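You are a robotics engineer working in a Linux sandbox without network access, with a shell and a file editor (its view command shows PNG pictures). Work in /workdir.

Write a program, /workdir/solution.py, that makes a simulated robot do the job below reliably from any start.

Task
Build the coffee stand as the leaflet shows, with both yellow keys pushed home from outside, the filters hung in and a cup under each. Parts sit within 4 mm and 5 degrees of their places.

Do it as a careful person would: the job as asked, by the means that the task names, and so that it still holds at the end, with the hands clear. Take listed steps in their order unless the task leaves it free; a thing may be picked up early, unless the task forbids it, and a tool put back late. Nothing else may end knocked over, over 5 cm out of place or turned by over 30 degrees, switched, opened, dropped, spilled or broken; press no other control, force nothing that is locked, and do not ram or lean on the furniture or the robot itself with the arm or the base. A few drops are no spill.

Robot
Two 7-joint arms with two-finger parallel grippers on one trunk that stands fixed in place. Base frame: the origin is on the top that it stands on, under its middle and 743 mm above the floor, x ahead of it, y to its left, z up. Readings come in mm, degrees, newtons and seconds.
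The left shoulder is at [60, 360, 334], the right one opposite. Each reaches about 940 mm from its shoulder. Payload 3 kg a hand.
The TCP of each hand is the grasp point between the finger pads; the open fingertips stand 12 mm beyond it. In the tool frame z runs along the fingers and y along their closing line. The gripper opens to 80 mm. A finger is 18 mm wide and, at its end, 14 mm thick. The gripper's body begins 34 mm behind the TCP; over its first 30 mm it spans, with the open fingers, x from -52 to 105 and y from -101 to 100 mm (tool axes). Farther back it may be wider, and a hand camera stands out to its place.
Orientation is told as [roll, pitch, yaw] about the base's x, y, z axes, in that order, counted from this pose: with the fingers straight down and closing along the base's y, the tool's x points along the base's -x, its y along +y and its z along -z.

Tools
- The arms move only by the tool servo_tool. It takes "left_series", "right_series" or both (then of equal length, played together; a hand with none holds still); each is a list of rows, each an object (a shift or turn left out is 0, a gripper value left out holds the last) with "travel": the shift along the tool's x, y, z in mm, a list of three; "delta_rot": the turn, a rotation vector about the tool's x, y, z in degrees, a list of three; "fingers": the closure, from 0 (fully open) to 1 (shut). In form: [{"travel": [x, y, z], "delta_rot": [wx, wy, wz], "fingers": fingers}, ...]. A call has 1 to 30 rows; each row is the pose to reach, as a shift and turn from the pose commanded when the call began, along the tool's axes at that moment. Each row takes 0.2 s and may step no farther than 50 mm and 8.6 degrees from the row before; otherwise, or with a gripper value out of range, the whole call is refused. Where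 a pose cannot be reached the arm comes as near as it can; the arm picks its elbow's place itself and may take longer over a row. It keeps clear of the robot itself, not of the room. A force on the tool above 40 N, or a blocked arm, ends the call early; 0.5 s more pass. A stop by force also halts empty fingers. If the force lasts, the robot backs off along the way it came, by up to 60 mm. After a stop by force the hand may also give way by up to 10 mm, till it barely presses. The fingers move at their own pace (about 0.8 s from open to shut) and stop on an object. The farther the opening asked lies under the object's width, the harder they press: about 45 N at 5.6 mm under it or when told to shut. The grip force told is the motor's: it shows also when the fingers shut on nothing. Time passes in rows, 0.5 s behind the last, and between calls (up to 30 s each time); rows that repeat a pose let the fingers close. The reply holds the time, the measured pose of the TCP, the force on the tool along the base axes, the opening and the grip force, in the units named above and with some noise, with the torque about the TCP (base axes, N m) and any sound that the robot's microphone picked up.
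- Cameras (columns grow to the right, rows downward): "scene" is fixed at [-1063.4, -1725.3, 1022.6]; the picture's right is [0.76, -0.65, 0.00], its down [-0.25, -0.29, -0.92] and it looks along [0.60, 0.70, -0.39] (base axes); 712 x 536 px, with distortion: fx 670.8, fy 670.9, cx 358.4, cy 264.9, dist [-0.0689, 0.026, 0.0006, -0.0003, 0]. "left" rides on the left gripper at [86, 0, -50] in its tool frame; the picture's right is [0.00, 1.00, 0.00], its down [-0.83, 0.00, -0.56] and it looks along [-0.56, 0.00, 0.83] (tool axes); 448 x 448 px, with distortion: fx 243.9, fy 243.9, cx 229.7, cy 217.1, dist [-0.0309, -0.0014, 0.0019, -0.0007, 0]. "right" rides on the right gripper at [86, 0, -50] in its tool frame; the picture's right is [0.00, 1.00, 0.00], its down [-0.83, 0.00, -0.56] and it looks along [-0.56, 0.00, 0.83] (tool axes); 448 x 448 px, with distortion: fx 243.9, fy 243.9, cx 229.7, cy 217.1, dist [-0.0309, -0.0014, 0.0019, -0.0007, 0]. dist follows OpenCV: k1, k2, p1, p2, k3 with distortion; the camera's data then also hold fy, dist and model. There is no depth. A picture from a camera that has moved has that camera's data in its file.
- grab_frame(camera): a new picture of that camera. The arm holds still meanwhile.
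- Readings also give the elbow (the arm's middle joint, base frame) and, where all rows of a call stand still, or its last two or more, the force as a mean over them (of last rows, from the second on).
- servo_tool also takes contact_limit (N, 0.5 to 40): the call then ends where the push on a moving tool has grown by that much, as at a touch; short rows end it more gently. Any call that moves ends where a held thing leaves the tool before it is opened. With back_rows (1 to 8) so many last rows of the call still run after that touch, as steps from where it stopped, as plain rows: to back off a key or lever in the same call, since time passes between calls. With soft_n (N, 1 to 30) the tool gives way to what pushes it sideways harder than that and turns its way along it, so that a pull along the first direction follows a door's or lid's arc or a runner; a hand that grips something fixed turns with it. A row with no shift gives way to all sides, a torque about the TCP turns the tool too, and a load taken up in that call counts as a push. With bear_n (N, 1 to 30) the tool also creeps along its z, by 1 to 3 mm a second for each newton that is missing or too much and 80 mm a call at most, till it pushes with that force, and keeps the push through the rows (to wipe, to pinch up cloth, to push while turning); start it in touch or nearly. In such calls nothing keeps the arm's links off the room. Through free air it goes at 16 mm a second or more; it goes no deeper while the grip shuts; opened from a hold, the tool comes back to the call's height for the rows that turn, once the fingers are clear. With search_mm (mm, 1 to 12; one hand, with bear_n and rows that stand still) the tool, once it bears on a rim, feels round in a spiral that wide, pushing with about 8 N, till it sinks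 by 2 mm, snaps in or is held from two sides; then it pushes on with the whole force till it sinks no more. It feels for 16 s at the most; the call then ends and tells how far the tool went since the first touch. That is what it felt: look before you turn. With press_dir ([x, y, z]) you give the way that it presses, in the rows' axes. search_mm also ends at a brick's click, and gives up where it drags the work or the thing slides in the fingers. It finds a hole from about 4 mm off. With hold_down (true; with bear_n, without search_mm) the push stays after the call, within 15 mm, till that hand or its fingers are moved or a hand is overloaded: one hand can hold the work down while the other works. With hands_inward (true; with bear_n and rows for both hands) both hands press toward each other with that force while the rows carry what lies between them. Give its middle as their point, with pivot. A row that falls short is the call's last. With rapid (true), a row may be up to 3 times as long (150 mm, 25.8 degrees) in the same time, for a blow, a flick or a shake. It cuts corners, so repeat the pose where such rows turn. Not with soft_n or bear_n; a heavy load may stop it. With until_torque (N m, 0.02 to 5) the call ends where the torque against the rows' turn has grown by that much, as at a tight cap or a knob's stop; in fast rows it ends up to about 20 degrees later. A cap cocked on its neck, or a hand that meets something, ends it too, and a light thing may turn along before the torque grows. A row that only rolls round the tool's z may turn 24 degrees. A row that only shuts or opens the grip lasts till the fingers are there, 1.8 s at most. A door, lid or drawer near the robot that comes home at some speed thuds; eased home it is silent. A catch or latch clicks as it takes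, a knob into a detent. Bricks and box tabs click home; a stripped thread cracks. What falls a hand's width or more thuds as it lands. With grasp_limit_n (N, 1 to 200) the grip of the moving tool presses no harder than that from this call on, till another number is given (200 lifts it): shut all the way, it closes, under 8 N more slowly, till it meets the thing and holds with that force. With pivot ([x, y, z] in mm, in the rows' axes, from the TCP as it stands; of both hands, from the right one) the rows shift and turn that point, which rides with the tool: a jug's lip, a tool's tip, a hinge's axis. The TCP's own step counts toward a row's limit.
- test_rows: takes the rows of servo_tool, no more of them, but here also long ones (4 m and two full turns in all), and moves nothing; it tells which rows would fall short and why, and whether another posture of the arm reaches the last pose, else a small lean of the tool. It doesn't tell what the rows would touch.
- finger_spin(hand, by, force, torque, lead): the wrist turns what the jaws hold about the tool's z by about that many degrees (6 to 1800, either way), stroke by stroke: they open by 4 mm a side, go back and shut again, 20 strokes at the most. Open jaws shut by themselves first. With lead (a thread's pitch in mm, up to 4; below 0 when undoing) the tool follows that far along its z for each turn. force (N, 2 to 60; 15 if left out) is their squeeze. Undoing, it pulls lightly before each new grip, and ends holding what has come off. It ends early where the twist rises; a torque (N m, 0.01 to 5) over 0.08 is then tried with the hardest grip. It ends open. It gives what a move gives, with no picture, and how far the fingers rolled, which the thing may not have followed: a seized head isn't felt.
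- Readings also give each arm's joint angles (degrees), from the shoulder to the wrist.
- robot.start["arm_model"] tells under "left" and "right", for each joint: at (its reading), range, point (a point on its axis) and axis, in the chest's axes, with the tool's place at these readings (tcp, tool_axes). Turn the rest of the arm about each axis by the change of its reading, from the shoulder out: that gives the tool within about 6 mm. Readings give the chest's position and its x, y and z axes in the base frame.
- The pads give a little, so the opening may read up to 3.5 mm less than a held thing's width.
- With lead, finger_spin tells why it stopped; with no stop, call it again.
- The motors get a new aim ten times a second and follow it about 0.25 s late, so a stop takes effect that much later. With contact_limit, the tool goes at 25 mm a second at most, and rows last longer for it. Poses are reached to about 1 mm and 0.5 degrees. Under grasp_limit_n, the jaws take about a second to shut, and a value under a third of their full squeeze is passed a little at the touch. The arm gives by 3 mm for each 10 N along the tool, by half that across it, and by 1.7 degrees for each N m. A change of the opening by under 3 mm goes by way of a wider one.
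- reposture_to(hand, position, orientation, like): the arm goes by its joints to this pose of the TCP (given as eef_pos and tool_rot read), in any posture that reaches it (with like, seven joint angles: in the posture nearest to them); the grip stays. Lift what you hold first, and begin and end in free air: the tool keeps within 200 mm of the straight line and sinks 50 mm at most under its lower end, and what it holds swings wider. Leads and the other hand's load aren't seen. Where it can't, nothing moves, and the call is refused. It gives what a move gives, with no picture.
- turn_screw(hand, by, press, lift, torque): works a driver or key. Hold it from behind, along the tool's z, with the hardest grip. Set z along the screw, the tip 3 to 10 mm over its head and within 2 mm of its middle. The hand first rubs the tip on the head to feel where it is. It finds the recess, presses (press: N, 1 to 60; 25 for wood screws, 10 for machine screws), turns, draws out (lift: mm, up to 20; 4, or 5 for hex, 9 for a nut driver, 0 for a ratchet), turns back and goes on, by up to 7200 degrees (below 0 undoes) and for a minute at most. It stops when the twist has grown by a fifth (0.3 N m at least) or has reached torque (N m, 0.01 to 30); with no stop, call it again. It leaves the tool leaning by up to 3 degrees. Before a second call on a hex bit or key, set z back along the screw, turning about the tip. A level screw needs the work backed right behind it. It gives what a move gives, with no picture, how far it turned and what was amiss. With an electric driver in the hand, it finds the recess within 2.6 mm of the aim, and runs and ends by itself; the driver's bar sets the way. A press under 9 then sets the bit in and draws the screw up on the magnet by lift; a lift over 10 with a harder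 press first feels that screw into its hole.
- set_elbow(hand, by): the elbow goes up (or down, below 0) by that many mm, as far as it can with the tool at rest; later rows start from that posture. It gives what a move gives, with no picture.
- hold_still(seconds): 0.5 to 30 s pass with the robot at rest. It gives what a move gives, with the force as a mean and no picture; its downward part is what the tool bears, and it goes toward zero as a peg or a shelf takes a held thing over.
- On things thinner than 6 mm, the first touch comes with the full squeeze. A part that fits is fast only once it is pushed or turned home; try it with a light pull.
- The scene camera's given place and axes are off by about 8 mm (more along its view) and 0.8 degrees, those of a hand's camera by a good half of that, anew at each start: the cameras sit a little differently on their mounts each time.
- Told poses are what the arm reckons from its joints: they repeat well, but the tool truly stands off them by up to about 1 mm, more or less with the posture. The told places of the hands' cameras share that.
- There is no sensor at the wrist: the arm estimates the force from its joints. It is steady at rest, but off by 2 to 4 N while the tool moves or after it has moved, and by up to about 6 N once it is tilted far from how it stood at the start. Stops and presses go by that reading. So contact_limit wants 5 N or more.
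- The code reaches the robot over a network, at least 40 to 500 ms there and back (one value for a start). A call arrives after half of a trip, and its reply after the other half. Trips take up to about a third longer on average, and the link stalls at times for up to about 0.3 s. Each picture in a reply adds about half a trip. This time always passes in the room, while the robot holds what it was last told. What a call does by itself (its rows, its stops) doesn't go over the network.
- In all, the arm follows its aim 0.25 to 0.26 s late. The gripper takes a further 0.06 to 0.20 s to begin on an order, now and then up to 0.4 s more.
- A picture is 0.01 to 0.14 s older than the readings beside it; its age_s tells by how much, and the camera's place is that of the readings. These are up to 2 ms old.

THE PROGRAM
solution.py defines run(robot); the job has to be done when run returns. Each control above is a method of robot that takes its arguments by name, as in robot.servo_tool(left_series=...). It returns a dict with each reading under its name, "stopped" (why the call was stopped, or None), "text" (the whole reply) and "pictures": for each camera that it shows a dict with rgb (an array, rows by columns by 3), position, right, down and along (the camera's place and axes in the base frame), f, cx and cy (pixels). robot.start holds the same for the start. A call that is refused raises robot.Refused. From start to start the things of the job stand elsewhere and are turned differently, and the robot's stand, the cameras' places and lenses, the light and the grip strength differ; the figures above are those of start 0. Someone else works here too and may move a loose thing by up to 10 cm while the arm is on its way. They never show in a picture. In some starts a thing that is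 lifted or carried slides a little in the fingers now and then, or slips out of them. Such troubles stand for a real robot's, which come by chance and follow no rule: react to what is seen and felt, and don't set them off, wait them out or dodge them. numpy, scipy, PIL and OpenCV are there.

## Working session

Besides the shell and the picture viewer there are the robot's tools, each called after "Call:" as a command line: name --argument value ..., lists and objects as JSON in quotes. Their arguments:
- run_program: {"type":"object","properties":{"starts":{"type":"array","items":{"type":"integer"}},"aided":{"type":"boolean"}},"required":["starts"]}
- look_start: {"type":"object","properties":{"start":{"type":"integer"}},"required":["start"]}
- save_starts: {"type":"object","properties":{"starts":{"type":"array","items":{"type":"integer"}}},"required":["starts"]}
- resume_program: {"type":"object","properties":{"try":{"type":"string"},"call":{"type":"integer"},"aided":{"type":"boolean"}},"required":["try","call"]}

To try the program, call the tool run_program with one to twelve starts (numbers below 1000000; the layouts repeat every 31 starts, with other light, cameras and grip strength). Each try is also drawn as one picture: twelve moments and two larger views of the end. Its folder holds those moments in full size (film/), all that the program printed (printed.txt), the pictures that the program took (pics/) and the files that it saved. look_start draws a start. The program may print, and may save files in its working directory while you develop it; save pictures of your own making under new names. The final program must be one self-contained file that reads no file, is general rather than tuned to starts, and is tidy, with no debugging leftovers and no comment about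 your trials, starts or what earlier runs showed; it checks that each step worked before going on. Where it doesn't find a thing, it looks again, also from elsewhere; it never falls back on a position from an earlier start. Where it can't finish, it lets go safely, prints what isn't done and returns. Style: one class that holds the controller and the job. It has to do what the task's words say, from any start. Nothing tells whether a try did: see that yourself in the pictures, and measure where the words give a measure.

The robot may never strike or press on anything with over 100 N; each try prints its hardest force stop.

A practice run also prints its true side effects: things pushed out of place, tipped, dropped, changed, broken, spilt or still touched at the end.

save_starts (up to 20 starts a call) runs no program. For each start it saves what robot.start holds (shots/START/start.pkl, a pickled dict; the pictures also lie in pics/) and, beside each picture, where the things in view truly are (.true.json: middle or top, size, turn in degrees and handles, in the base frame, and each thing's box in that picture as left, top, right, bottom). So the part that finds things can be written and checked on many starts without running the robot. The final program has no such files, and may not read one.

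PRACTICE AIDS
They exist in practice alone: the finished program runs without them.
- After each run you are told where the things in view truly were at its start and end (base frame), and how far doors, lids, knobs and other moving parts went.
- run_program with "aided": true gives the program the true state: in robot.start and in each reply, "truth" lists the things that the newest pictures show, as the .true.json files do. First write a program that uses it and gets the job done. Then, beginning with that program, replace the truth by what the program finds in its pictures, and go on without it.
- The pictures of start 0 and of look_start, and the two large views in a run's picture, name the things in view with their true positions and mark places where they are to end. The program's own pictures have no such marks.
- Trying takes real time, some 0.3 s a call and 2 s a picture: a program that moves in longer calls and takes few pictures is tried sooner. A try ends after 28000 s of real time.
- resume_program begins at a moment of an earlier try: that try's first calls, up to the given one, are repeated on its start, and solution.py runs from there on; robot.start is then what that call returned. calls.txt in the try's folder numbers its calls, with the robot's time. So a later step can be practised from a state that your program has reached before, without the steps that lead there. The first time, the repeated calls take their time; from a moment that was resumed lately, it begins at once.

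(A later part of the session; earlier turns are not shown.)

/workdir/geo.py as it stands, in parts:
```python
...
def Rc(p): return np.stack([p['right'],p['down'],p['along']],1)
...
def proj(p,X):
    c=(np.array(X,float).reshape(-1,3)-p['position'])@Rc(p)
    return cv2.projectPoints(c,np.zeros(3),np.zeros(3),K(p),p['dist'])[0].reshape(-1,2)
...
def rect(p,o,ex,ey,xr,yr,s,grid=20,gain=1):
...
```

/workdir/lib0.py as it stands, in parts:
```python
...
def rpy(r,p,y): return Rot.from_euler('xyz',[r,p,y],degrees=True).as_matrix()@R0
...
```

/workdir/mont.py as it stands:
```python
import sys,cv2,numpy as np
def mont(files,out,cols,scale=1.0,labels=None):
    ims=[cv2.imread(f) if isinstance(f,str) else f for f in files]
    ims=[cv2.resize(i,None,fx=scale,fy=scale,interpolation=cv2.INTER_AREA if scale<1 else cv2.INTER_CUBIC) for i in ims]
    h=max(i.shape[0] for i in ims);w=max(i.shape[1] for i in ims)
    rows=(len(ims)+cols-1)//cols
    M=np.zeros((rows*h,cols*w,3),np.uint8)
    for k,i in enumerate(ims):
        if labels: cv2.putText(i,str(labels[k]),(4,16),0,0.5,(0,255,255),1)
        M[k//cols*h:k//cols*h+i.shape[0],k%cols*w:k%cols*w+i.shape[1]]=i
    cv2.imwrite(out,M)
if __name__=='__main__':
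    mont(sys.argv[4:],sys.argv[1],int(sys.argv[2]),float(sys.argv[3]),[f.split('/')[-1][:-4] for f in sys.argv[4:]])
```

Call:
run_program --starts '[24,25,26,27,28,29,30]' --aided true

```text
start 24: the program ran to its end; ended at 28 s after 23 calls; force stops 0; side effects: none; picture: runs/009_start24/film.png
truly, at the start (base frame, mm): coffee stand base middle [262.0, -108.0, 15.0], turned -88.0 degrees; filter board middle [234.0, 136.0, 7.0], turned -172.0 degrees; painted upright middle [311.0, 263.0, 7.0], turned 8.0 degrees; tenon key middle [372.0, -7.0, 11.0], turned -45.0 degrees; enamel cup middle [468.0, -3.0, 29.0], turned -137.0 degrees; cloth filter middle [214.0, -502.0, 17.0], turned -52.0 degrees; painted upright middle [270.0, -325.0, 7.0], turned 7.0 degrees; tenon key middle [511.0, -277.0, 11.0], turned 76.0 degrees; enamel cup middle [425.0, -144.0, 29.0], turned -154.0 degrees; cloth filter middle [532.0, -479.0, 17.0], turned 55.0 degrees; filter drying rack middle [351.0, -440.0, 50.0], turned -87.0 degrees; leaflet middle [639.0, -100.0, 133.0], turned -90.0 degrees
truly, at the end (base frame, mm): coffee stand base middle [262.0, -108.0, 15.0], turned -88.0 degrees; filter board middle [234.0, 136.0, 7.0], turned -172.0 degrees; painted upright middle [311.0, 263.0, 7.0], turned 8.0 degrees; tenon key middle [372.0, -7.0, 11.0], turned -45.0 degrees; enamel cup middle [468.0, -3.0, 29.0], turned -137.0 degrees; cloth filter middle [214.0, -502.0, 17.0], turned -52.0 degrees; painted upright middle [270.0, -325.0, 7.0], turned 7.0 degrees; tenon key middle [511.0, -277.0, 11.0], turned 76.0 degrees; enamel cup middle [425.0, -144.0, 29.0], turned -154.0 degrees; cloth filter middle [532.0, -479.0, 17.0], turned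 55.0 degrees; filter drying rack middle [351.0, -440.0, 50.0], turned -87.0 degrees

start 25: the program ran to its end; ended at 31 s after 23 calls; force stops 0; side effects: none; picture: runs/009_start25/film.png
truly, at the start (base frame, mm): coffee stand base middle [283.0, -47.0, 15.0], turned -93.0 degrees; filter board middle [320.0, 190.0, 7.0], turned -3.0 degrees; painted upright middle [242.0, 329.0, 7.0], turned -17.0 degrees; tenon key middle [504.0, 15.0, 11.0], turned -71.0 degrees; enamel cup middle [436.0, 6.0, 29.0], turned 98.0 degrees; painted upright middle [226.0, -263.0, 7.0], turned -3.0 degrees; tenon key middle [437.0, -233.0, 11.0], turned 28.0 degrees; enamel cup middle [440.0, -163.0, 29.0], turned 176.0 degrees; cloth filter middle [519.0, -477.0, 17.0], turned -37.0 degrees; leaflet middle [639.0, -50.0, 133.0], turned -90.0 degrees; filter drying rack middle [375.0, -378.0, 50.0], turned -96.0 degrees
truly, at the end (base frame, mm): coffee stand base middle [283.0, -47.0, 15.0], turned -93.0 degrees; filter board middle [320.0, 190.0, 7.0], turned -3.0 degrees; painted upright middle [242.0, 329.0, 7.0], turned -17.0 degrees; tenon key middle [504.0, 15.0, 11.0], turned -71.0 degrees; enamel cup middle [436.0, 6.0, 29.0], turned 98.0 degrees; cloth filter middle [235.0, -450.0, 17.0], turned 114.0 degrees; painted upright middle [226.0, -263.0, 7.0], turned -3.0 degrees; tenon key middle [437.0, -233.0, 11.0], turned 28.0 degrees; enamel cup middle [440.0, -163.0, 29.0], turned 176.0 degrees; cloth filter middle [519.0, -477.0, 17.0], turned -37.0 degrees; filter drying rack middle [375.0, -378.0, 50.0], turned -96.0 degrees

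start 26: the program ran to its end; ended at 27 s after 23 calls; force stops 0; side effects: none; picture: runs/009_start26/film.png
truly, at the start (base frame, mm): coffee stand base middle [225.0, -162.0, 15.0], turned 87.0 degrees; filter board middle [354.0, 92.0, 7.0], turned -1.0 degrees; painted upright middle [343.0, 225.0, 7.0], turned 4.0 degrees; tenon key middle [344.0, -236.0, 11.0], turned -36.0 degrees; enamel cup middle [394.0, -91.0, 29.0], turned -118.0 degrees; cloth filter middle [172.0, -516.0, 65.0], turned -115.0 degrees; painted upright middle [324.0, -365.0, 7.0], turned 0.0 degrees; tenon key middle [454.0, -5.0, 11.0], turned -26.0 degrees; enamel cup middle [463.0, -208.0, 29.0], turned -110.0 degrees; cloth filter middle [266.0, -560.0, 65.0], turned -115.0 degrees; leaflet middle [645.0, -153.0, 133.0], turned -91.0 degrees; filter drying rack middle [233.0, -509.0, 50.0], turned -115.0 degrees
truly, at the end (base frame, mm): coffee stand base middle [225.0, -162.0, 15.0], turned 87.0 degrees; filter board middle [354.0, 92.0, 7.0], turned -1.0 degrees; painted upright middle [343.0, 225.0, 7.0], turned 4.0 degrees; tenon key middle [344.0, -236.0, 11.0], turned -36.0 degrees; enamel cup middle [394.0, -91.0, 29.0], turned -118.0 degrees; cloth filter middle [172.0, -516.0, 65.0], turned -115.0 degrees; painted upright middle [324.0, -365.0, 7.0], turned 0.0 degrees; tenon key middle [454.0, -5.0, 11.0], turned -26.0 degrees; enamel cup middle [463.0, -208.0, 29.0], turned -110.0 degrees; cloth filter middle [266.0, -560.0, 65.0], turned -115.0 degrees; filter drying rack middle [233.0, -509.0, 50.0], turned -115.0 degrees; leaflet middle [645.0, -153.0, 133.0], turned -91.0 degrees

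start 27: the program ran to its end; ended at 29 s after 23 calls; force stops 0; side effects: none; picture: runs/009_start27/film.png
truly, at the start (base frame, mm): coffee stand base middle [227.0, -109.0, 15.0], turned -77.0 degrees; filter board middle [307.0, 130.0, 7.0], turned 3.0 degrees; painted upright middle [259.0, 281.0, 7.0], turned 18.0 degrees; tenon key middle [469.0, -18.0, 11.0], turned 48.0 degrees; enamel cup middle [457.0, -106.0, 29.0], turned 140.0 degrees; cloth filter middle [224.0, -525.0, 17.0], turned 158.0 degrees; painted upright middle [342.0, -328.0, 7.0], turned 25.0 degrees; tenon key middle [381.0, -136.0, 11.0], turned 95.0 degrees; enamel cup middle [441.0, -236.0, 29.0], turned 77.0 degrees; cloth filter middle [420.0, -352.0, 31.0], turned -166.0 degrees; leaflet middle [644.0, -107.0, 133.0], turned -90.0 degrees; filter drying rack middle [333.0, -438.0, 50.0], turned -93.0 degrees
truly, at the end (base frame, mm): coffee stand base middle [227.0, -109.0, 15.0], turned -77.0 degrees; filter board middle [307.0, 130.0, 7.0], turned 3.0 degrees; painted upright middle [259.0, 281.0, 7.0], turned 18.0 degrees; tenon key middle [469.0, -18.0, 11.0], turned 48.0 degrees; enamel cup middle [457.0, -106.0, 29.0], turned 140.0 degrees; cloth filter middle [224.0, -525.0, 17.0], turned 158.0 degrees; painted upright middle [342.0, -328.0, 7.0], turned 25.0 degrees; tenon key middle [381.0, -136.0, 11.0], turned 95.0 degrees; enamel cup middle [441.0, -236.0, 29.0], turned 77.0 degrees; cloth filter middle [420.0, -352.0, 31.0], turned -166.0 degrees; filter drying rack middle [333.0, -438.0, 50.0], turned -93.0 degrees

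start 28: the program ran to its end; ended at 33 s after 23 calls; force stops 0; side effects: none; picture: runs/009_start28/film.png
truly, at the start (base frame, mm): coffee stand base middle [258.0, -46.0, 15.0], turned -90.0 degrees; filter board middle [232.0, 204.0, 7.0], turned 2.0 degrees; painted upright middle [242.0, 353.0, 7.0], turned -15.0 degrees; tenon key middle [375.0, 7.0, 11.0], turned -78.0 degrees; enamel cup middle [463.0, 97.0, 29.0], turned -69.0 degrees; painted upright middle [317.0, -310.0, 7.0], turned 10.0 degrees; tenon key middle [435.0, -230.0, 11.0], turned -132.0 degrees; enamel cup middle [460.0, -25.0, 29.0], turned -57.0 degrees; cloth filter middle [468.0, -522.0, 17.0], turned 17.0 degrees; leaflet middle [639.0, -50.0, 133.0], turned -90.0 degrees; filter drying rack middle [300.0, -418.0, 50.0], turned -97.0 degrees
truly, at the end (base frame, mm): coffee stand base middle [258.0, -46.0, 15.0], turned -90.0 degrees; filter board middle [232.0, 204.0, 7.0], turned 2.0 degrees; painted upright middle [242.0, 353.0, 7.0], turned -15.0 degrees; tenon key middle [375.0, 7.0, 11.0], turned -78.0 degrees; enamel cup middle [463.0, 97.0, 29.0], turned -69.0 degrees; cloth filter middle [187.0, -313.0, 56.0], turned -58.0 degrees; painted upright middle [317.0, -310.0, 7.0], turned 10.0 degrees; tenon key middle [435.0, -230.0, 11.0], turned -132.0 degrees; enamel cup middle [460.0, -25.0, 29.0], turned -57.0 degrees; cloth filter middle [468.0, -522.0, 17.0], turned 17.0 degrees; filter drying rack middle [300.0, -418.0, 50.0], turned -97.0 degrees

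start 29: the program ran to its end; ended at 32 s after 23 calls; force stops 0; side effects: none; picture: runs/009_start29/film.png
truly, at the start (base frame, mm): coffee stand base middle [288.0, -183.0, 15.0], turned -92.0 degrees; filter board middle [358.0, 48.0, 7.0], turned 1.0 degrees; painted upright middle [285.0, 204.0, 7.0], turned -23.0 degrees; tenon key middle [498.0, -128.0, 11.0], turned 33.0 degrees; enamel cup middle [421.0, -113.0, 29.0], turned -96.0 degrees; cloth filter middle [144.0, -579.0, 62.0], turned 147.0 degrees; painted upright middle [273.0, -395.0, 7.0], turned -5.0 degrees; tenon key middle [443.0, -498.0, 11.0], turned -101.0 degrees; enamel cup middle [423.0, -222.0, 29.0], turned 107.0 degrees; cloth filter middle [324.0, -546.0, 65.0], turned -85.0 degrees; leaflet middle [639.0, -200.0, 133.0], turned -90.0 degrees; filter drying rack middle [269.0, -518.0, 50.0], turned -85.0 degrees
truly, at the end (base frame, mm): coffee stand base middle [288.0, -183.0, 15.0], turned -92.0 degrees; filter board middle [358.0, 48.0, 7.0], turned 1.0 degrees; painted upright middle [285.0, 204.0, 7.0], turned -23.0 degrees; tenon key middle [498.0, -128.0, 11.0], turned 33.0 degrees; enamel cup middle [421.0, -113.0, 29.0], turned -96.0 degrees; cloth filter middle [144.0, -579.0, 62.0], turned 147.0 degrees; painted upright middle [273.0, -395.0, 7.0], turned -5.0 degrees; tenon key middle [443.0, -498.0, 11.0], turned -101.0 degrees; enamel cup middle [423.0, -222.0, 29.0], turned 107.0 degrees; cloth filter middle [324.0, -546.0, 65.0], turned -85.0 degrees; leaflet middle [639.0, -200.0, 133.0], turned -90.0 degrees; filter drying rack middle [269.0, -518.0, 50.0], turned -85.0 degrees

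start 30: the program ran to its end; ended at 35 s after 23 calls; force stops 0; side effects: none; picture: runs/009_start30/film.png
truly, at the start (base frame, mm): coffee stand base middle [223.0, -202.0, 15.0], turned -95.0 degrees; filter board middle [307.0, 37.0, 7.0], turned 0.0 degrees; painted upright middle [274.0, 208.0, 7.0], turned 5.0 degrees; tenon key middle [364.0, -118.0, 11.0], turned 142.0 degrees; enamel cup middle [480.0, -131.0, 29.0], turned 32.0 degrees; cloth filter middle [140.0, -589.0, 65.0], turned -103.0 degrees; painted upright middle [262.0, -411.0, 7.0], turned -4.0 degrees; tenon key middle [441.0, -461.0, 11.0], turned 144.0 degrees; enamel cup middle [451.0, -332.0, 29.0], turned -117.0 degrees; cloth filter middle [242.0, -613.0, 65.0], turned -103.0 degrees; leaflet middle [639.0, -200.0, 133.0], turned -90.0 degrees
truly, at the end (base frame, mm): coffee stand base middle [223.0, -202.0, 15.0], turned -95.0 degrees; filter board middle [307.0, 37.0, 7.0], turned 0.0 degrees; painted upright middle [274.0, 208.0, 7.0], turned 5.0 degrees; tenon key middle [364.0, -118.0, 11.0], turned 142.0 degrees; enamel cup middle [480.0, -131.0, 29.0], turned 32.0 degrees; cloth filter middle [140.0, -589.0, 65.0], turned -103.0 degrees; painted upright middle [262.0, -411.0, 7.0], turned -4.0 degrees; tenon key middle [441.0, -461.0, 11.0], turned 144.0 degrees; enamel cup middle [451.0, -332.0, 29.0], turned -117.0 degrees; cloth filter middle [242.0, -613.0, 65.0], turned -103.0 degrees; leaflet middle [639.0, -200.0, 133.0], turned -90.0 degrees
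```

```bash
cd /workdir; mkdir -p sv; for d in runs/00[789]_start*; do n=${d##*start}; cp $d/shots.pkl sv/$n.pkl; done; ls sv | wc -l; grep -h refused runs/00[789]*/log.txt | head -3
cat > data.py <<'E'
import pickle,numpy as np
def load(n):
    S=pickle.load(open(f'/workdir/sv/{n}.pkl','rb')); T={}
    for s in S:
        for t in s['truth'] or []: T[(t['name'],tuple(t['centre']))]=t
    return S,[T[k] for k in sorted(T)]
E
python3 -c "
from data import *
from geo import *
from mont import *
ims=[];L=[]
for n in range(31):
    S,T=load(n)
    if len(T)!=12: print(n,len(T))
    im=rect(S[5]['pic'],[0,0,30],[0,-1,0],[-1,0,0],(200,760),(-600,-10),0.55,0,gain=110/np.median(S[5]['pic']['rgb']))
    ims.append(im);L.append(n)
mont(ims[:16],'v/m.png',6,1,L[:16]);mont(ims[16:],'v/m2.png',5,1,L[16:])
"
```

```text
31
```

View /workdir/v/m.png

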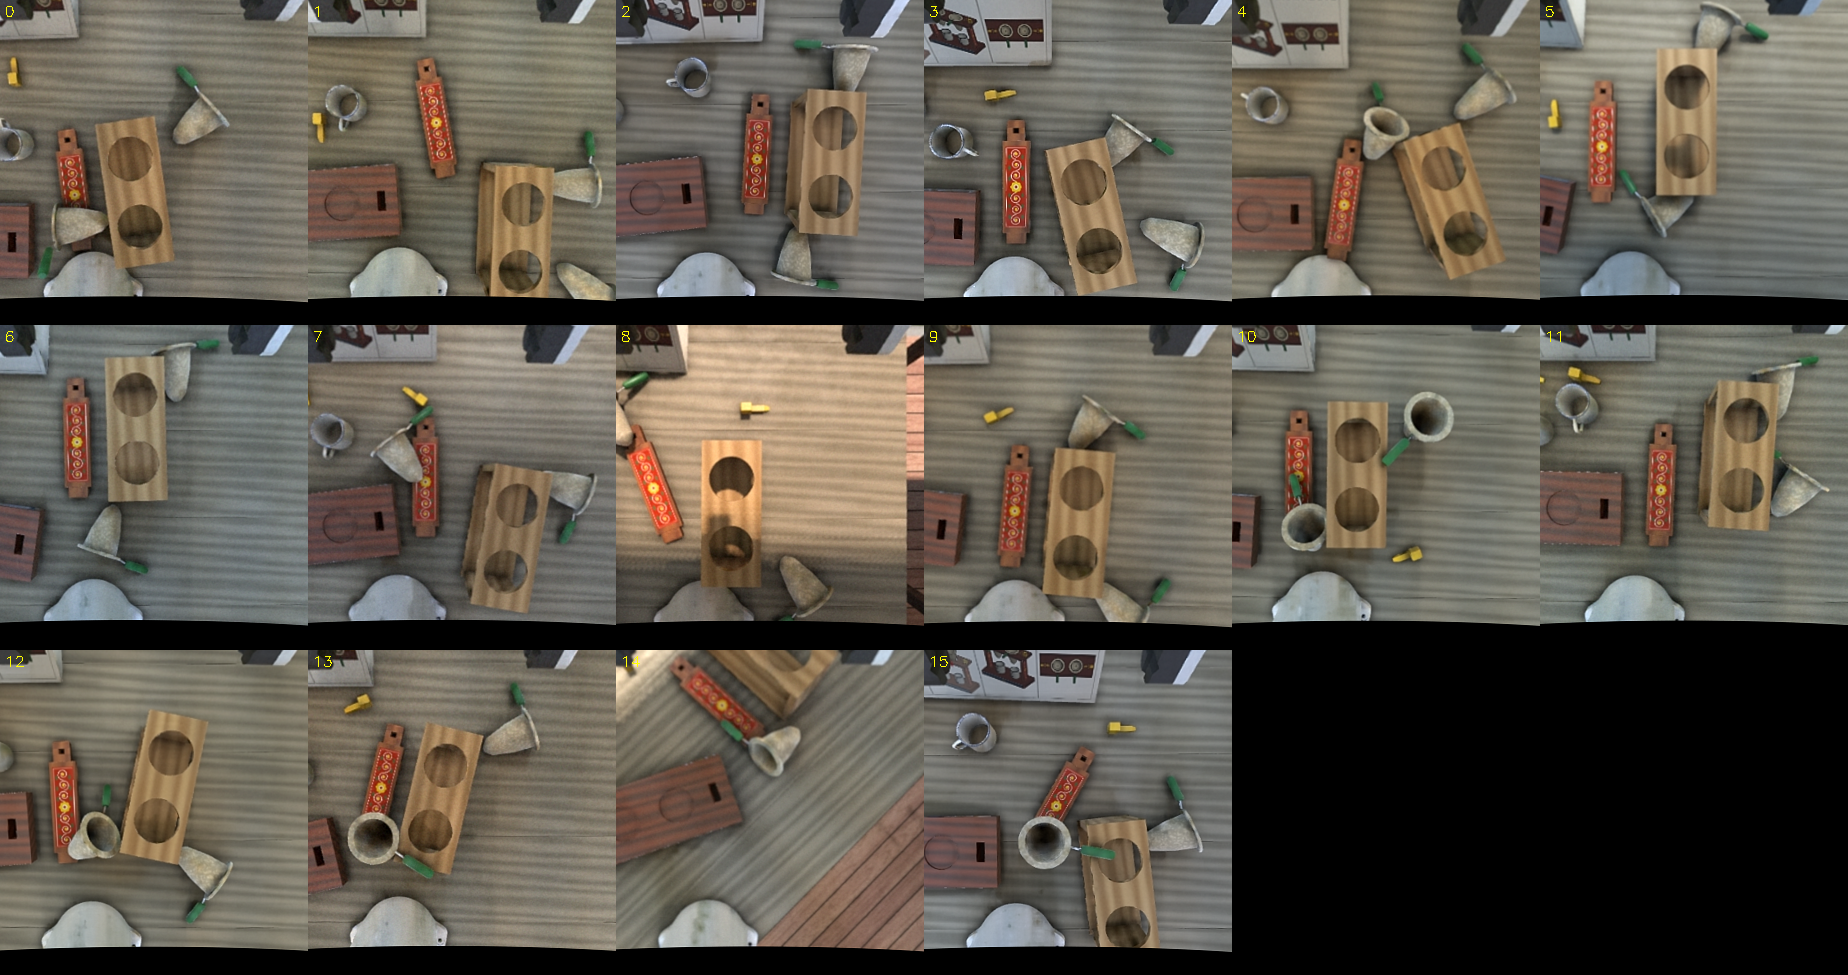

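View /workdir/v/m2.png

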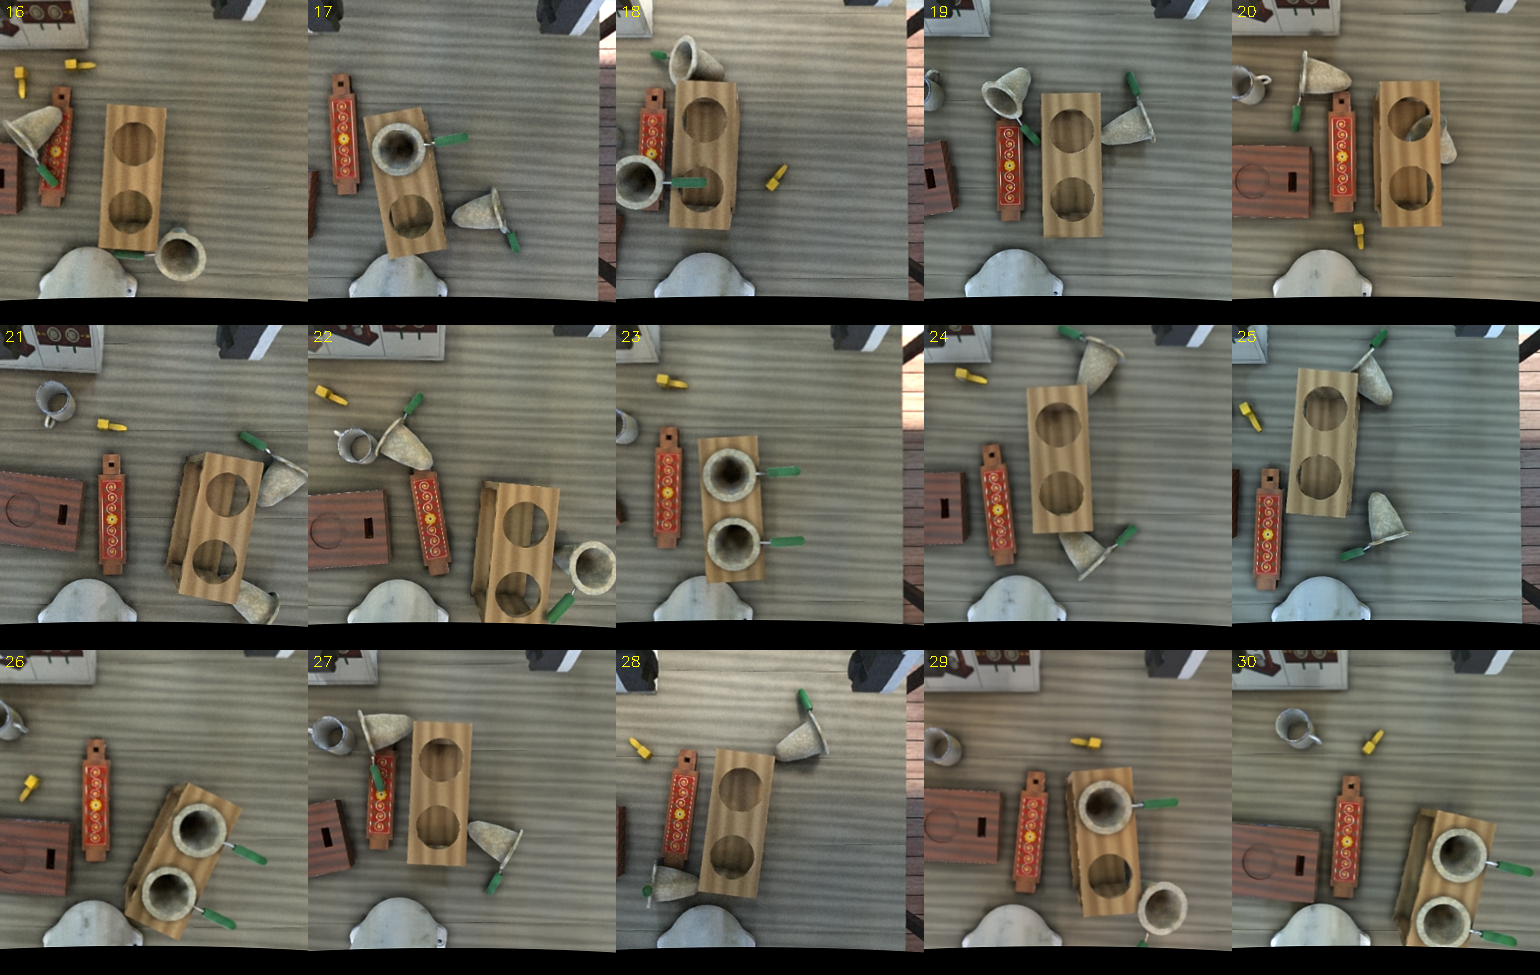

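```bash
cd /workdir
cat > meas.py <<'E'
# quick calibration of one start with base+board outlines, for measuring the parts
import pickle,numpy as np,cv2
from scipy.spatial.transform import Rotation as Rot
from geo import *
from lib0 import rpy
from data import load
MOUNT=np.array([[0,1,0],[-.8268,0,-.5625],[-.5625,0,.8268]]).T
def feat(rgb):
    y=cv2.cvtColor(rgb,cv2.COLOR_RGB2YCrCb).astype(np.float32); y[...,1:]*=2.5
    return cv2.GaussianBlur(y,(0,0),.6)
def outline(l,w,z):
    c=np.array([[-l,-w,z],[l,-w,z],[l,w,z],[-l,w,z]],float);P=[];T=[]
    for a,b in zip(c,np.roll(c,-1,0)):
        n=int(np.linalg.norm(b-a)/5);P+=list(a+(b-a)*((np.arange(n)+.5)/n)[:,None]);T+=[(b-a)/np.linalg.norm(b-a)]*n
    return np.array(P),np.array(T)
def cam(s,d,mode):
    p=dict(s['pic']);h=s['cam']
    if mode=='tool':
        R=rpy(*s['st'][h+'_tool_rot']);c=s['st'][h+'_eef_pos']+R@[86,0,-50.];R=R@MOUNT
    else: R=Rc(p);c=p['position']
    c=c+R@d[:3];R=R@Rot.from_rotvec(d[3:]).as_matrix()
    p.update(position=c,right=R[:,0],down=R[:,1],along=R[:,2]);return p
def calib(S,T,mode='cam',jit=False):
    obs=[[np.array(t['centre'][:2]+[np.radians(t['yaw'])]),outline(t['size'][0]/2,t['size'][1]/2,t['size'][2])] for t in T if t['name'] in('coffee stand base','filter board')]
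    D={'left':np.zeros(6),'right':np.zeros(6)};F=[feat(s['pic']['rgb']) for s in S];JV=np.zeros((len(S),6))
    for r in (9,9,6,6,4,3,2,2,2,2):
        rows=[];res=[];W=[];N=18+6*len(S)
        for i,s in enumerate(S):
            p=cam(s,D[s['cam']]+JV[i],mode)
            for k,(o,(P,Tn)) in enumerate(obs):
                R=Rot.from_rotvec([0,0,o[2]]).as_matrix();X=P@R.T+[o[0],o[1],0];Xc=(X-p['position'])@Rc(p)
                ok=(Xc[:,2]>30)&(np.abs(Xc[:,:2]).max(1)<Xc[:,2])
                if not ok.any(): continue
                X=X[ok];Xc=Xc[ok];u=proj(p,X);t=proj(p,X+Tn[ok]@R.T)-u;t/=np.linalg.norm(t,axis=1)[:,None];n=t[:,::-1]*[1,-1]
                ok=(u.min(1)>8)&(u[:,0]<440)&(u[:,1]<285)
                if not ok.any(): continue
                X,Xc,u,t,n=X[ok],Xc[ok],u[ok],t[ok],n[ok]
                ts=np.arange(-r-1,r+1.01,.5);pr=0
                for a in(-1.5,0,1.5):
                    m=(u[:,None]+ts[None,:,None]*n[:,None]+a*t[:,None]).astype(np.float32);pr=pr+cv2.remap(F[i],m[...,0],m[...,1],cv2.INTER_CUBIC)/3
                g=np.linalg.norm(pr[:,2:]-pr[:,:-2],axis=2);ts=ts[1:-1]
                pk=(g[:,1:-1]>=g[:,2:])&(g[:,1:-1]>g[:,:-2]);j=np.argmax(pk*g[:,1:-1]*np.exp(-.5*(ts[1:-1]/r)**2),1)+1;I=np.arange(len(j))
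                a,b,c=g[I,j-1],g[I,j],g[I,j+1];e=ts[j]+.25*(c-a)/np.maximum(2*b-a-c,1e-6);w=pk[I,j-1]*np.minimum(1,b/10)/(1+(e/(r/4))**2)
                gg=np.c_[n,-(n*Xc[:,:2]).sum(1)/Xc[:,2]]*(p['f']/Xc[:,2])[:,None];gw=gg@Rc(p).T
                J=np.zeros((len(e),N));J[:,3*k:3*k+2]=gw[:,:2];J[:,3*k+2]=np.cross(X-[o[0],o[1],0],gw)[:,2]
                h=6 if s['cam']=='left' else 12;J[:,h:h+6]=J[:,18+6*i:24+6*i]=-np.c_[gg,np.cross(Xc,gg)]
                rows.append(J);res.append(np.where(w>0,e,0));W.append(w)
        J=np.vstack(rows);e=np.concatenate(res);w=np.concatenate(W)
        pj=[1/.5**2]*3+[1/.001**2]*3 if jit else [1e6]*3+[1e12]*3
        pri=np.r_[np.zeros(6)+1e-6,([1/25]*3+[1/.008**2]*3)*2,pj*len(S)];cur=np.r_[np.zeros(6),D['left'],D['right'],JV.ravel()]
        x=np.linalg.solve(J.T@(J*w[:,None])+np.diag(pri),J.T@(w*e)-pri*cur)
        for k in range(2): obs[k][0]=obs[k][0]+x[3*k:3*k+3]
        D['left']+=x[6:12];D['right']+=x[12:18];JV+=x[18:].reshape(-1,6)
    return D,obs,JV,np.median(np.abs(e[w>0]))
if __name__=='__main__':
    np.set_printoptions(precision=2,suppress=True,linewidth=200)
    for n in (1,2,3,5,9,11):
        S,T=load(n)
        if n==1: S+=pickle.load(open('runs/004_start1/shots.pkl','rb'))[9:]+pickle.load(open('runs/005_start1/shots.pkl','rb'))[6:10]
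        for mode in('cam','tool'):
            D,obs,JV,m=calib(S,T,mode)
            print(n,mode,round(m,3),*[np.r_[d[:3],np.degrees(d[3:])] for d in D.values()],*[np.r_[o[0][:2],np.degrees(o[0][2])] for o in obs])
        print('   ',[(t['centre'][:2],t['yaw']) for t in T if t['name'] in('coffee stand base','filter board')])
E
python3 meas.py
```

```text
1 cam 0.248 [  2.37  -4.33 -15.99   0.41   0.26   0.07] [ 4.23  0.32 -4.84  0.49 -0.25 -0.39] [ 219.64 -205.64  -85.18] [343.75  45.35   1.35]
1 tool 0.248 [  1.55  -3.51 -12.35   0.56   0.31   0.28] [ 2.45 -1.27 -6.19  0.32 -0.03 -0.13] [ 219.16 -206.03  -85.4 ] [343.75  44.81   1.27]
    [([219.0, -206.0], -85.0), ([343.0, 45.0], 1.0)]
2 cam 0.194 [-0.27 -0.73 -3.98 -0.35  0.2  -0.61] [ 1.71  4.56 -1.75  0.07 -0.05 -0.23] [ 237.48 -202.07  -83.54] [269.96  63.38  -1.25]
2 tool 0.229 [ 2.99 -1.62 -5.09 -0.55 -0.1  -0.7 ] [ 1.39  4.23 -3.23 -0.05 -0.03 -0.15] [ 238.21 -202.36  -83.6 ] [271.01  63.63  -1.23]
    [([237.0, -203.0], -84.0), ([270.0, 63.0], -1.0)]
3 cam 0.253 [ 5.32  2.2  -2.13 -0.19  0.04 -0.1 ] [ 3.76  3.17  9.68 -0.05 -0.25 -0.11] [ 197.11 -138.42  -91.57] [293.51 104.5   -0.21]
3 tool 0.222 [ 4.98  3.68 -2.09 -0.01  0.07 -0.09] [ 2.22  4.36  8.37  0.   -0.06  0.03] [ 197.24 -139.52  -91.56] [293.72 104.29  -0.21]
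    [([197.0, -140.0], -92.0), ([293.0, 104.0], 0.0)]
5 cam 0.205 [ 3.72  1.04  6.73 -0.16  0.28  0.08] [ 0.76  0.03  2.11  0.18 -0.19  0.12] [ 233.52  -92.74 -101.42] [339.27 153.5   -4.54]
5 tool 0.199 [ 4.57  1.55  6.49 -0.07  0.2   0.04] [-1.11 -0.23  1.36  0.16 -0.    0.35] [ 233.35  -92.73 -101.48] [339.22 153.8   -4.52]
    [([234.0, -93.0], -102.0), ([340.0, 154.0], -4.0)]
9 cam 0.234 [ 1.56  4.04 -8.68 -0.11 -0.4   0.29] [-2.59  1.04  2.13 -0.52  0.35  0.25] [ 249.91 -107.84  -96.4 ] [313.49 147.43  -2.78]
9 tool 0.229 [ 1.13  5.83 -7.98  0.14 -0.31  0.32] [-2.85  2.41  2.26 -0.35  0.38  0.17] [ 250.21 -106.84  -96.42] [313.58 147.81  -2.81]
    [([250.0, -107.0], -97.0), ([313.0, 148.0], -3.0)]
11 cam 0.243 [ 3.59 -4.36  2.03 -0.57  0.03  0.2 ] [ 6.06 -3.71  4.36 -0.05  0.48 -0.05] [ 267.21 -183.03  -90.84] [356.01  48.59   0.55]
11 tool 0.312 [ 3.41 -4.39  1.95 -0.56  0.1   0.26] [ 3.97 -4.05  3.93 -0.25  0.7   0.22] [ 266.62 -183.62  -90.93] [355.57  48.06   0.47]
    [([266.0, -184.0], -91.0), ([355.0, 48.0], 0.0)]
```

```bash
cd /workdir && python3 -c "
from meas import *
from mont import *
np.set_printoptions(precision=2,suppress=True,linewidth=200)
for n in (2,5):
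  S,T=load(n)
  for s in S:
    h=s['cam'];p=s['pic'];R=rpy(*s['st'][h+'_tool_rot'])
    d=p['position']-(s['st'][h+'_eef_pos']+R@[86,0,-50.])
    print(h[0],R.T@d,d,np.degrees(Rot.from_matrix(Rc(p)@(R@MOUNT).T).as_rotvec()))
ims=[]
for n,i in((3,4),(9,0),(1,2),(16,7)):
    S,T=load(n);im=S[i]['pic']['rgb'][280:400,:,::-1].astype(float);im=np.clip(255*(im/255)**.7,0,255).astype(np.uint8)
    ims.append(np.hstack([im[:,50:170],im[:,290:410]]))
mont(ims,'v/m.png',2,4)
"
```

```text
r [ 1.07  0.9  -0.77] [-0.65  0.9   1.14] [-0.1  -0.03  0.03]
l [-0.38  0.43  0.44] [ 0.17  0.42 -0.55] [ 0.06  0.1  -0.06]
l [ 0.32  0.06 -0.33] [-0.13 -0.19  0.4 ] [ 0.04 -0.06 -0.11]
l [-0.07 -0.21  0.25] [-0.03 -0.21 -0.25] [-0.08 -0.01 -0.07]
l [ 0.08  0.24 -0.1 ] [0.22 0.12 0.1 ] [-0.12  0.08  0.  ]
r [ 0.59  1.03 -0.78] [-0.23  1.03  0.95] [ 0.09  0.04 -0.1 ]
r [-0.49  0.94 -1.  ] [-0.84  0.65  1.  ] [ 0.   -0.03 -0.07]
r [ 1.26  0.81 -0.69] [-0.87  0.81  1.14] [-0.02 -0.05  0.08]
r [ 1.17 -0.91 -0.39] [-1.08  0.91  0.59] [-0.03 -0.02  0.2 ]
r [ 0.9   0.63 -1.  ] [-0.9   0.62  1.  ] [-0.03 -0.01  0.14]
r [-0.51  0.21 -1.37] [1.03 0.21 1.04] [0.05 0.02 0.  ]
l [-0.24  0.28 -0.37] [0.37 0.27 0.25] [-0.05  0.08  0.03]
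l [0.54 0.42 0.02] [-0.57 -0.35  0.12] [-0.03 -0.01 -0.15]
l [ 1.   -0.42 -0.14] [-0.85 -0.41  0.54] [ 0.02 -0.08  0.05]
l [ 0.37 -0.07  0.35] [-0.13  0.35 -0.35] [-0.04  0.07  0.15]
r [-0.27  0.3  -1.15] [0.71 0.3  0.95] [-0.03  0.05 -0.07]
r [-0.59 -0.71 -0.65] [0.8  0.45 0.65] [-0.05 -0.03  0.06]
r [-0.14  0.21 -1.1 ] [0.57 0.21 0.95] [ 0.01  0.04 -0.03]
r [ 0.72  0.74 -0.92] [0.63 0.67 1.03] [-0.01  0.02 -0.08]
r [-0.21  0.36 -0.75] [0.21 0.36 0.75] [-0.   -0.03 -0.18]
```

View /workdir/v/m.png

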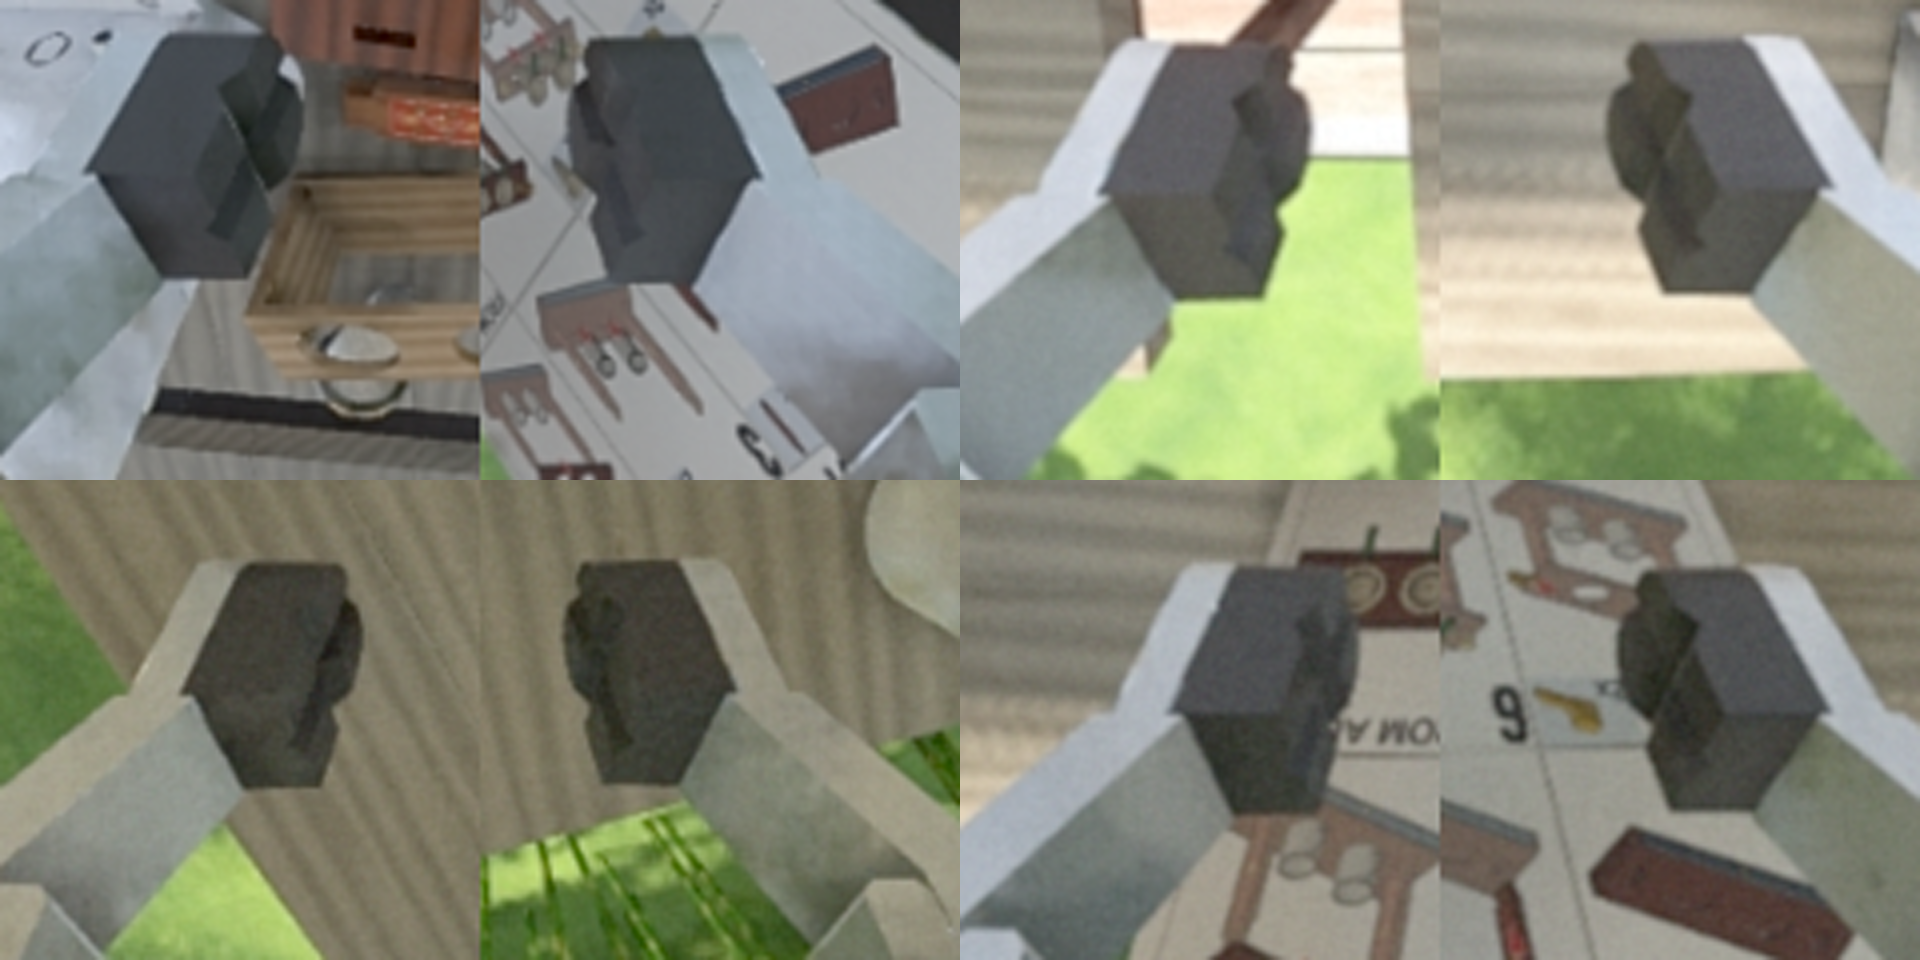

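```bash
cd /workdir && python3 -c "
from meas import *
from mont import *
S,T=load(1)
A=pickle.load(open('runs/004_start1/shots.pkl','rb'));B=pickle.load(open('runs/005_start1/shots.pkl','rb'))
D,obs,JV,m=calib(S+A[9:]+B[6:10],T,'cam')
def c(s): return cam(s,D[s['cam']],'cam')
def ax(a): a=np.radians(a);return [np.cos(a),np.sin(a),0],[np.sin(a),-np.cos(a),0]
b,d=obs[0][0],obs[1][0]
i1=rect(c(A[9]),[b[0],b[1],30],*ax(np.degrees(b[2])),(-160,160),(-70,70),3,10,1.8)
i2=rect(c(A[11]),[d[0],d[1],14],*ax(np.degrees(d[2])),(-160,160),(-60,60),3,10,1.8)
i3=rect(c(B[9]),[384,-429,14],*ax(10),(-120,120),(-32,32),4,10,1.8)
i4=rect(c(B[6]),[364,-208,10],*ax(0),(-35,35),(-15,15),10,5,1.8)
i5=rect(c(B[7]),[364,-208,0],[1,0,0],[0,0,-1],(-35,35),(-30,10),8,5,1.8)
M=np.zeros((1100,1700,3),np.uint8)
for im,(y,x) in zip((i1,i2,i3,i4,i5),((0,0),(425,0),(790,0),(0,970),(320,970))): M[y:y+im.shape[0],x:x+im.shape[1]]=im
i6=rect(c(B[10]),[305,-680,35],[0,-1,0],[-1,0,0],(-75,75),(-100,60),2.7,10,1.8);M[660:660+i6.shape[0],970:970+i6.shape[1]]=i6
cv2.imwrite('v/m.png',M)
"
```

```text
(no output)
```

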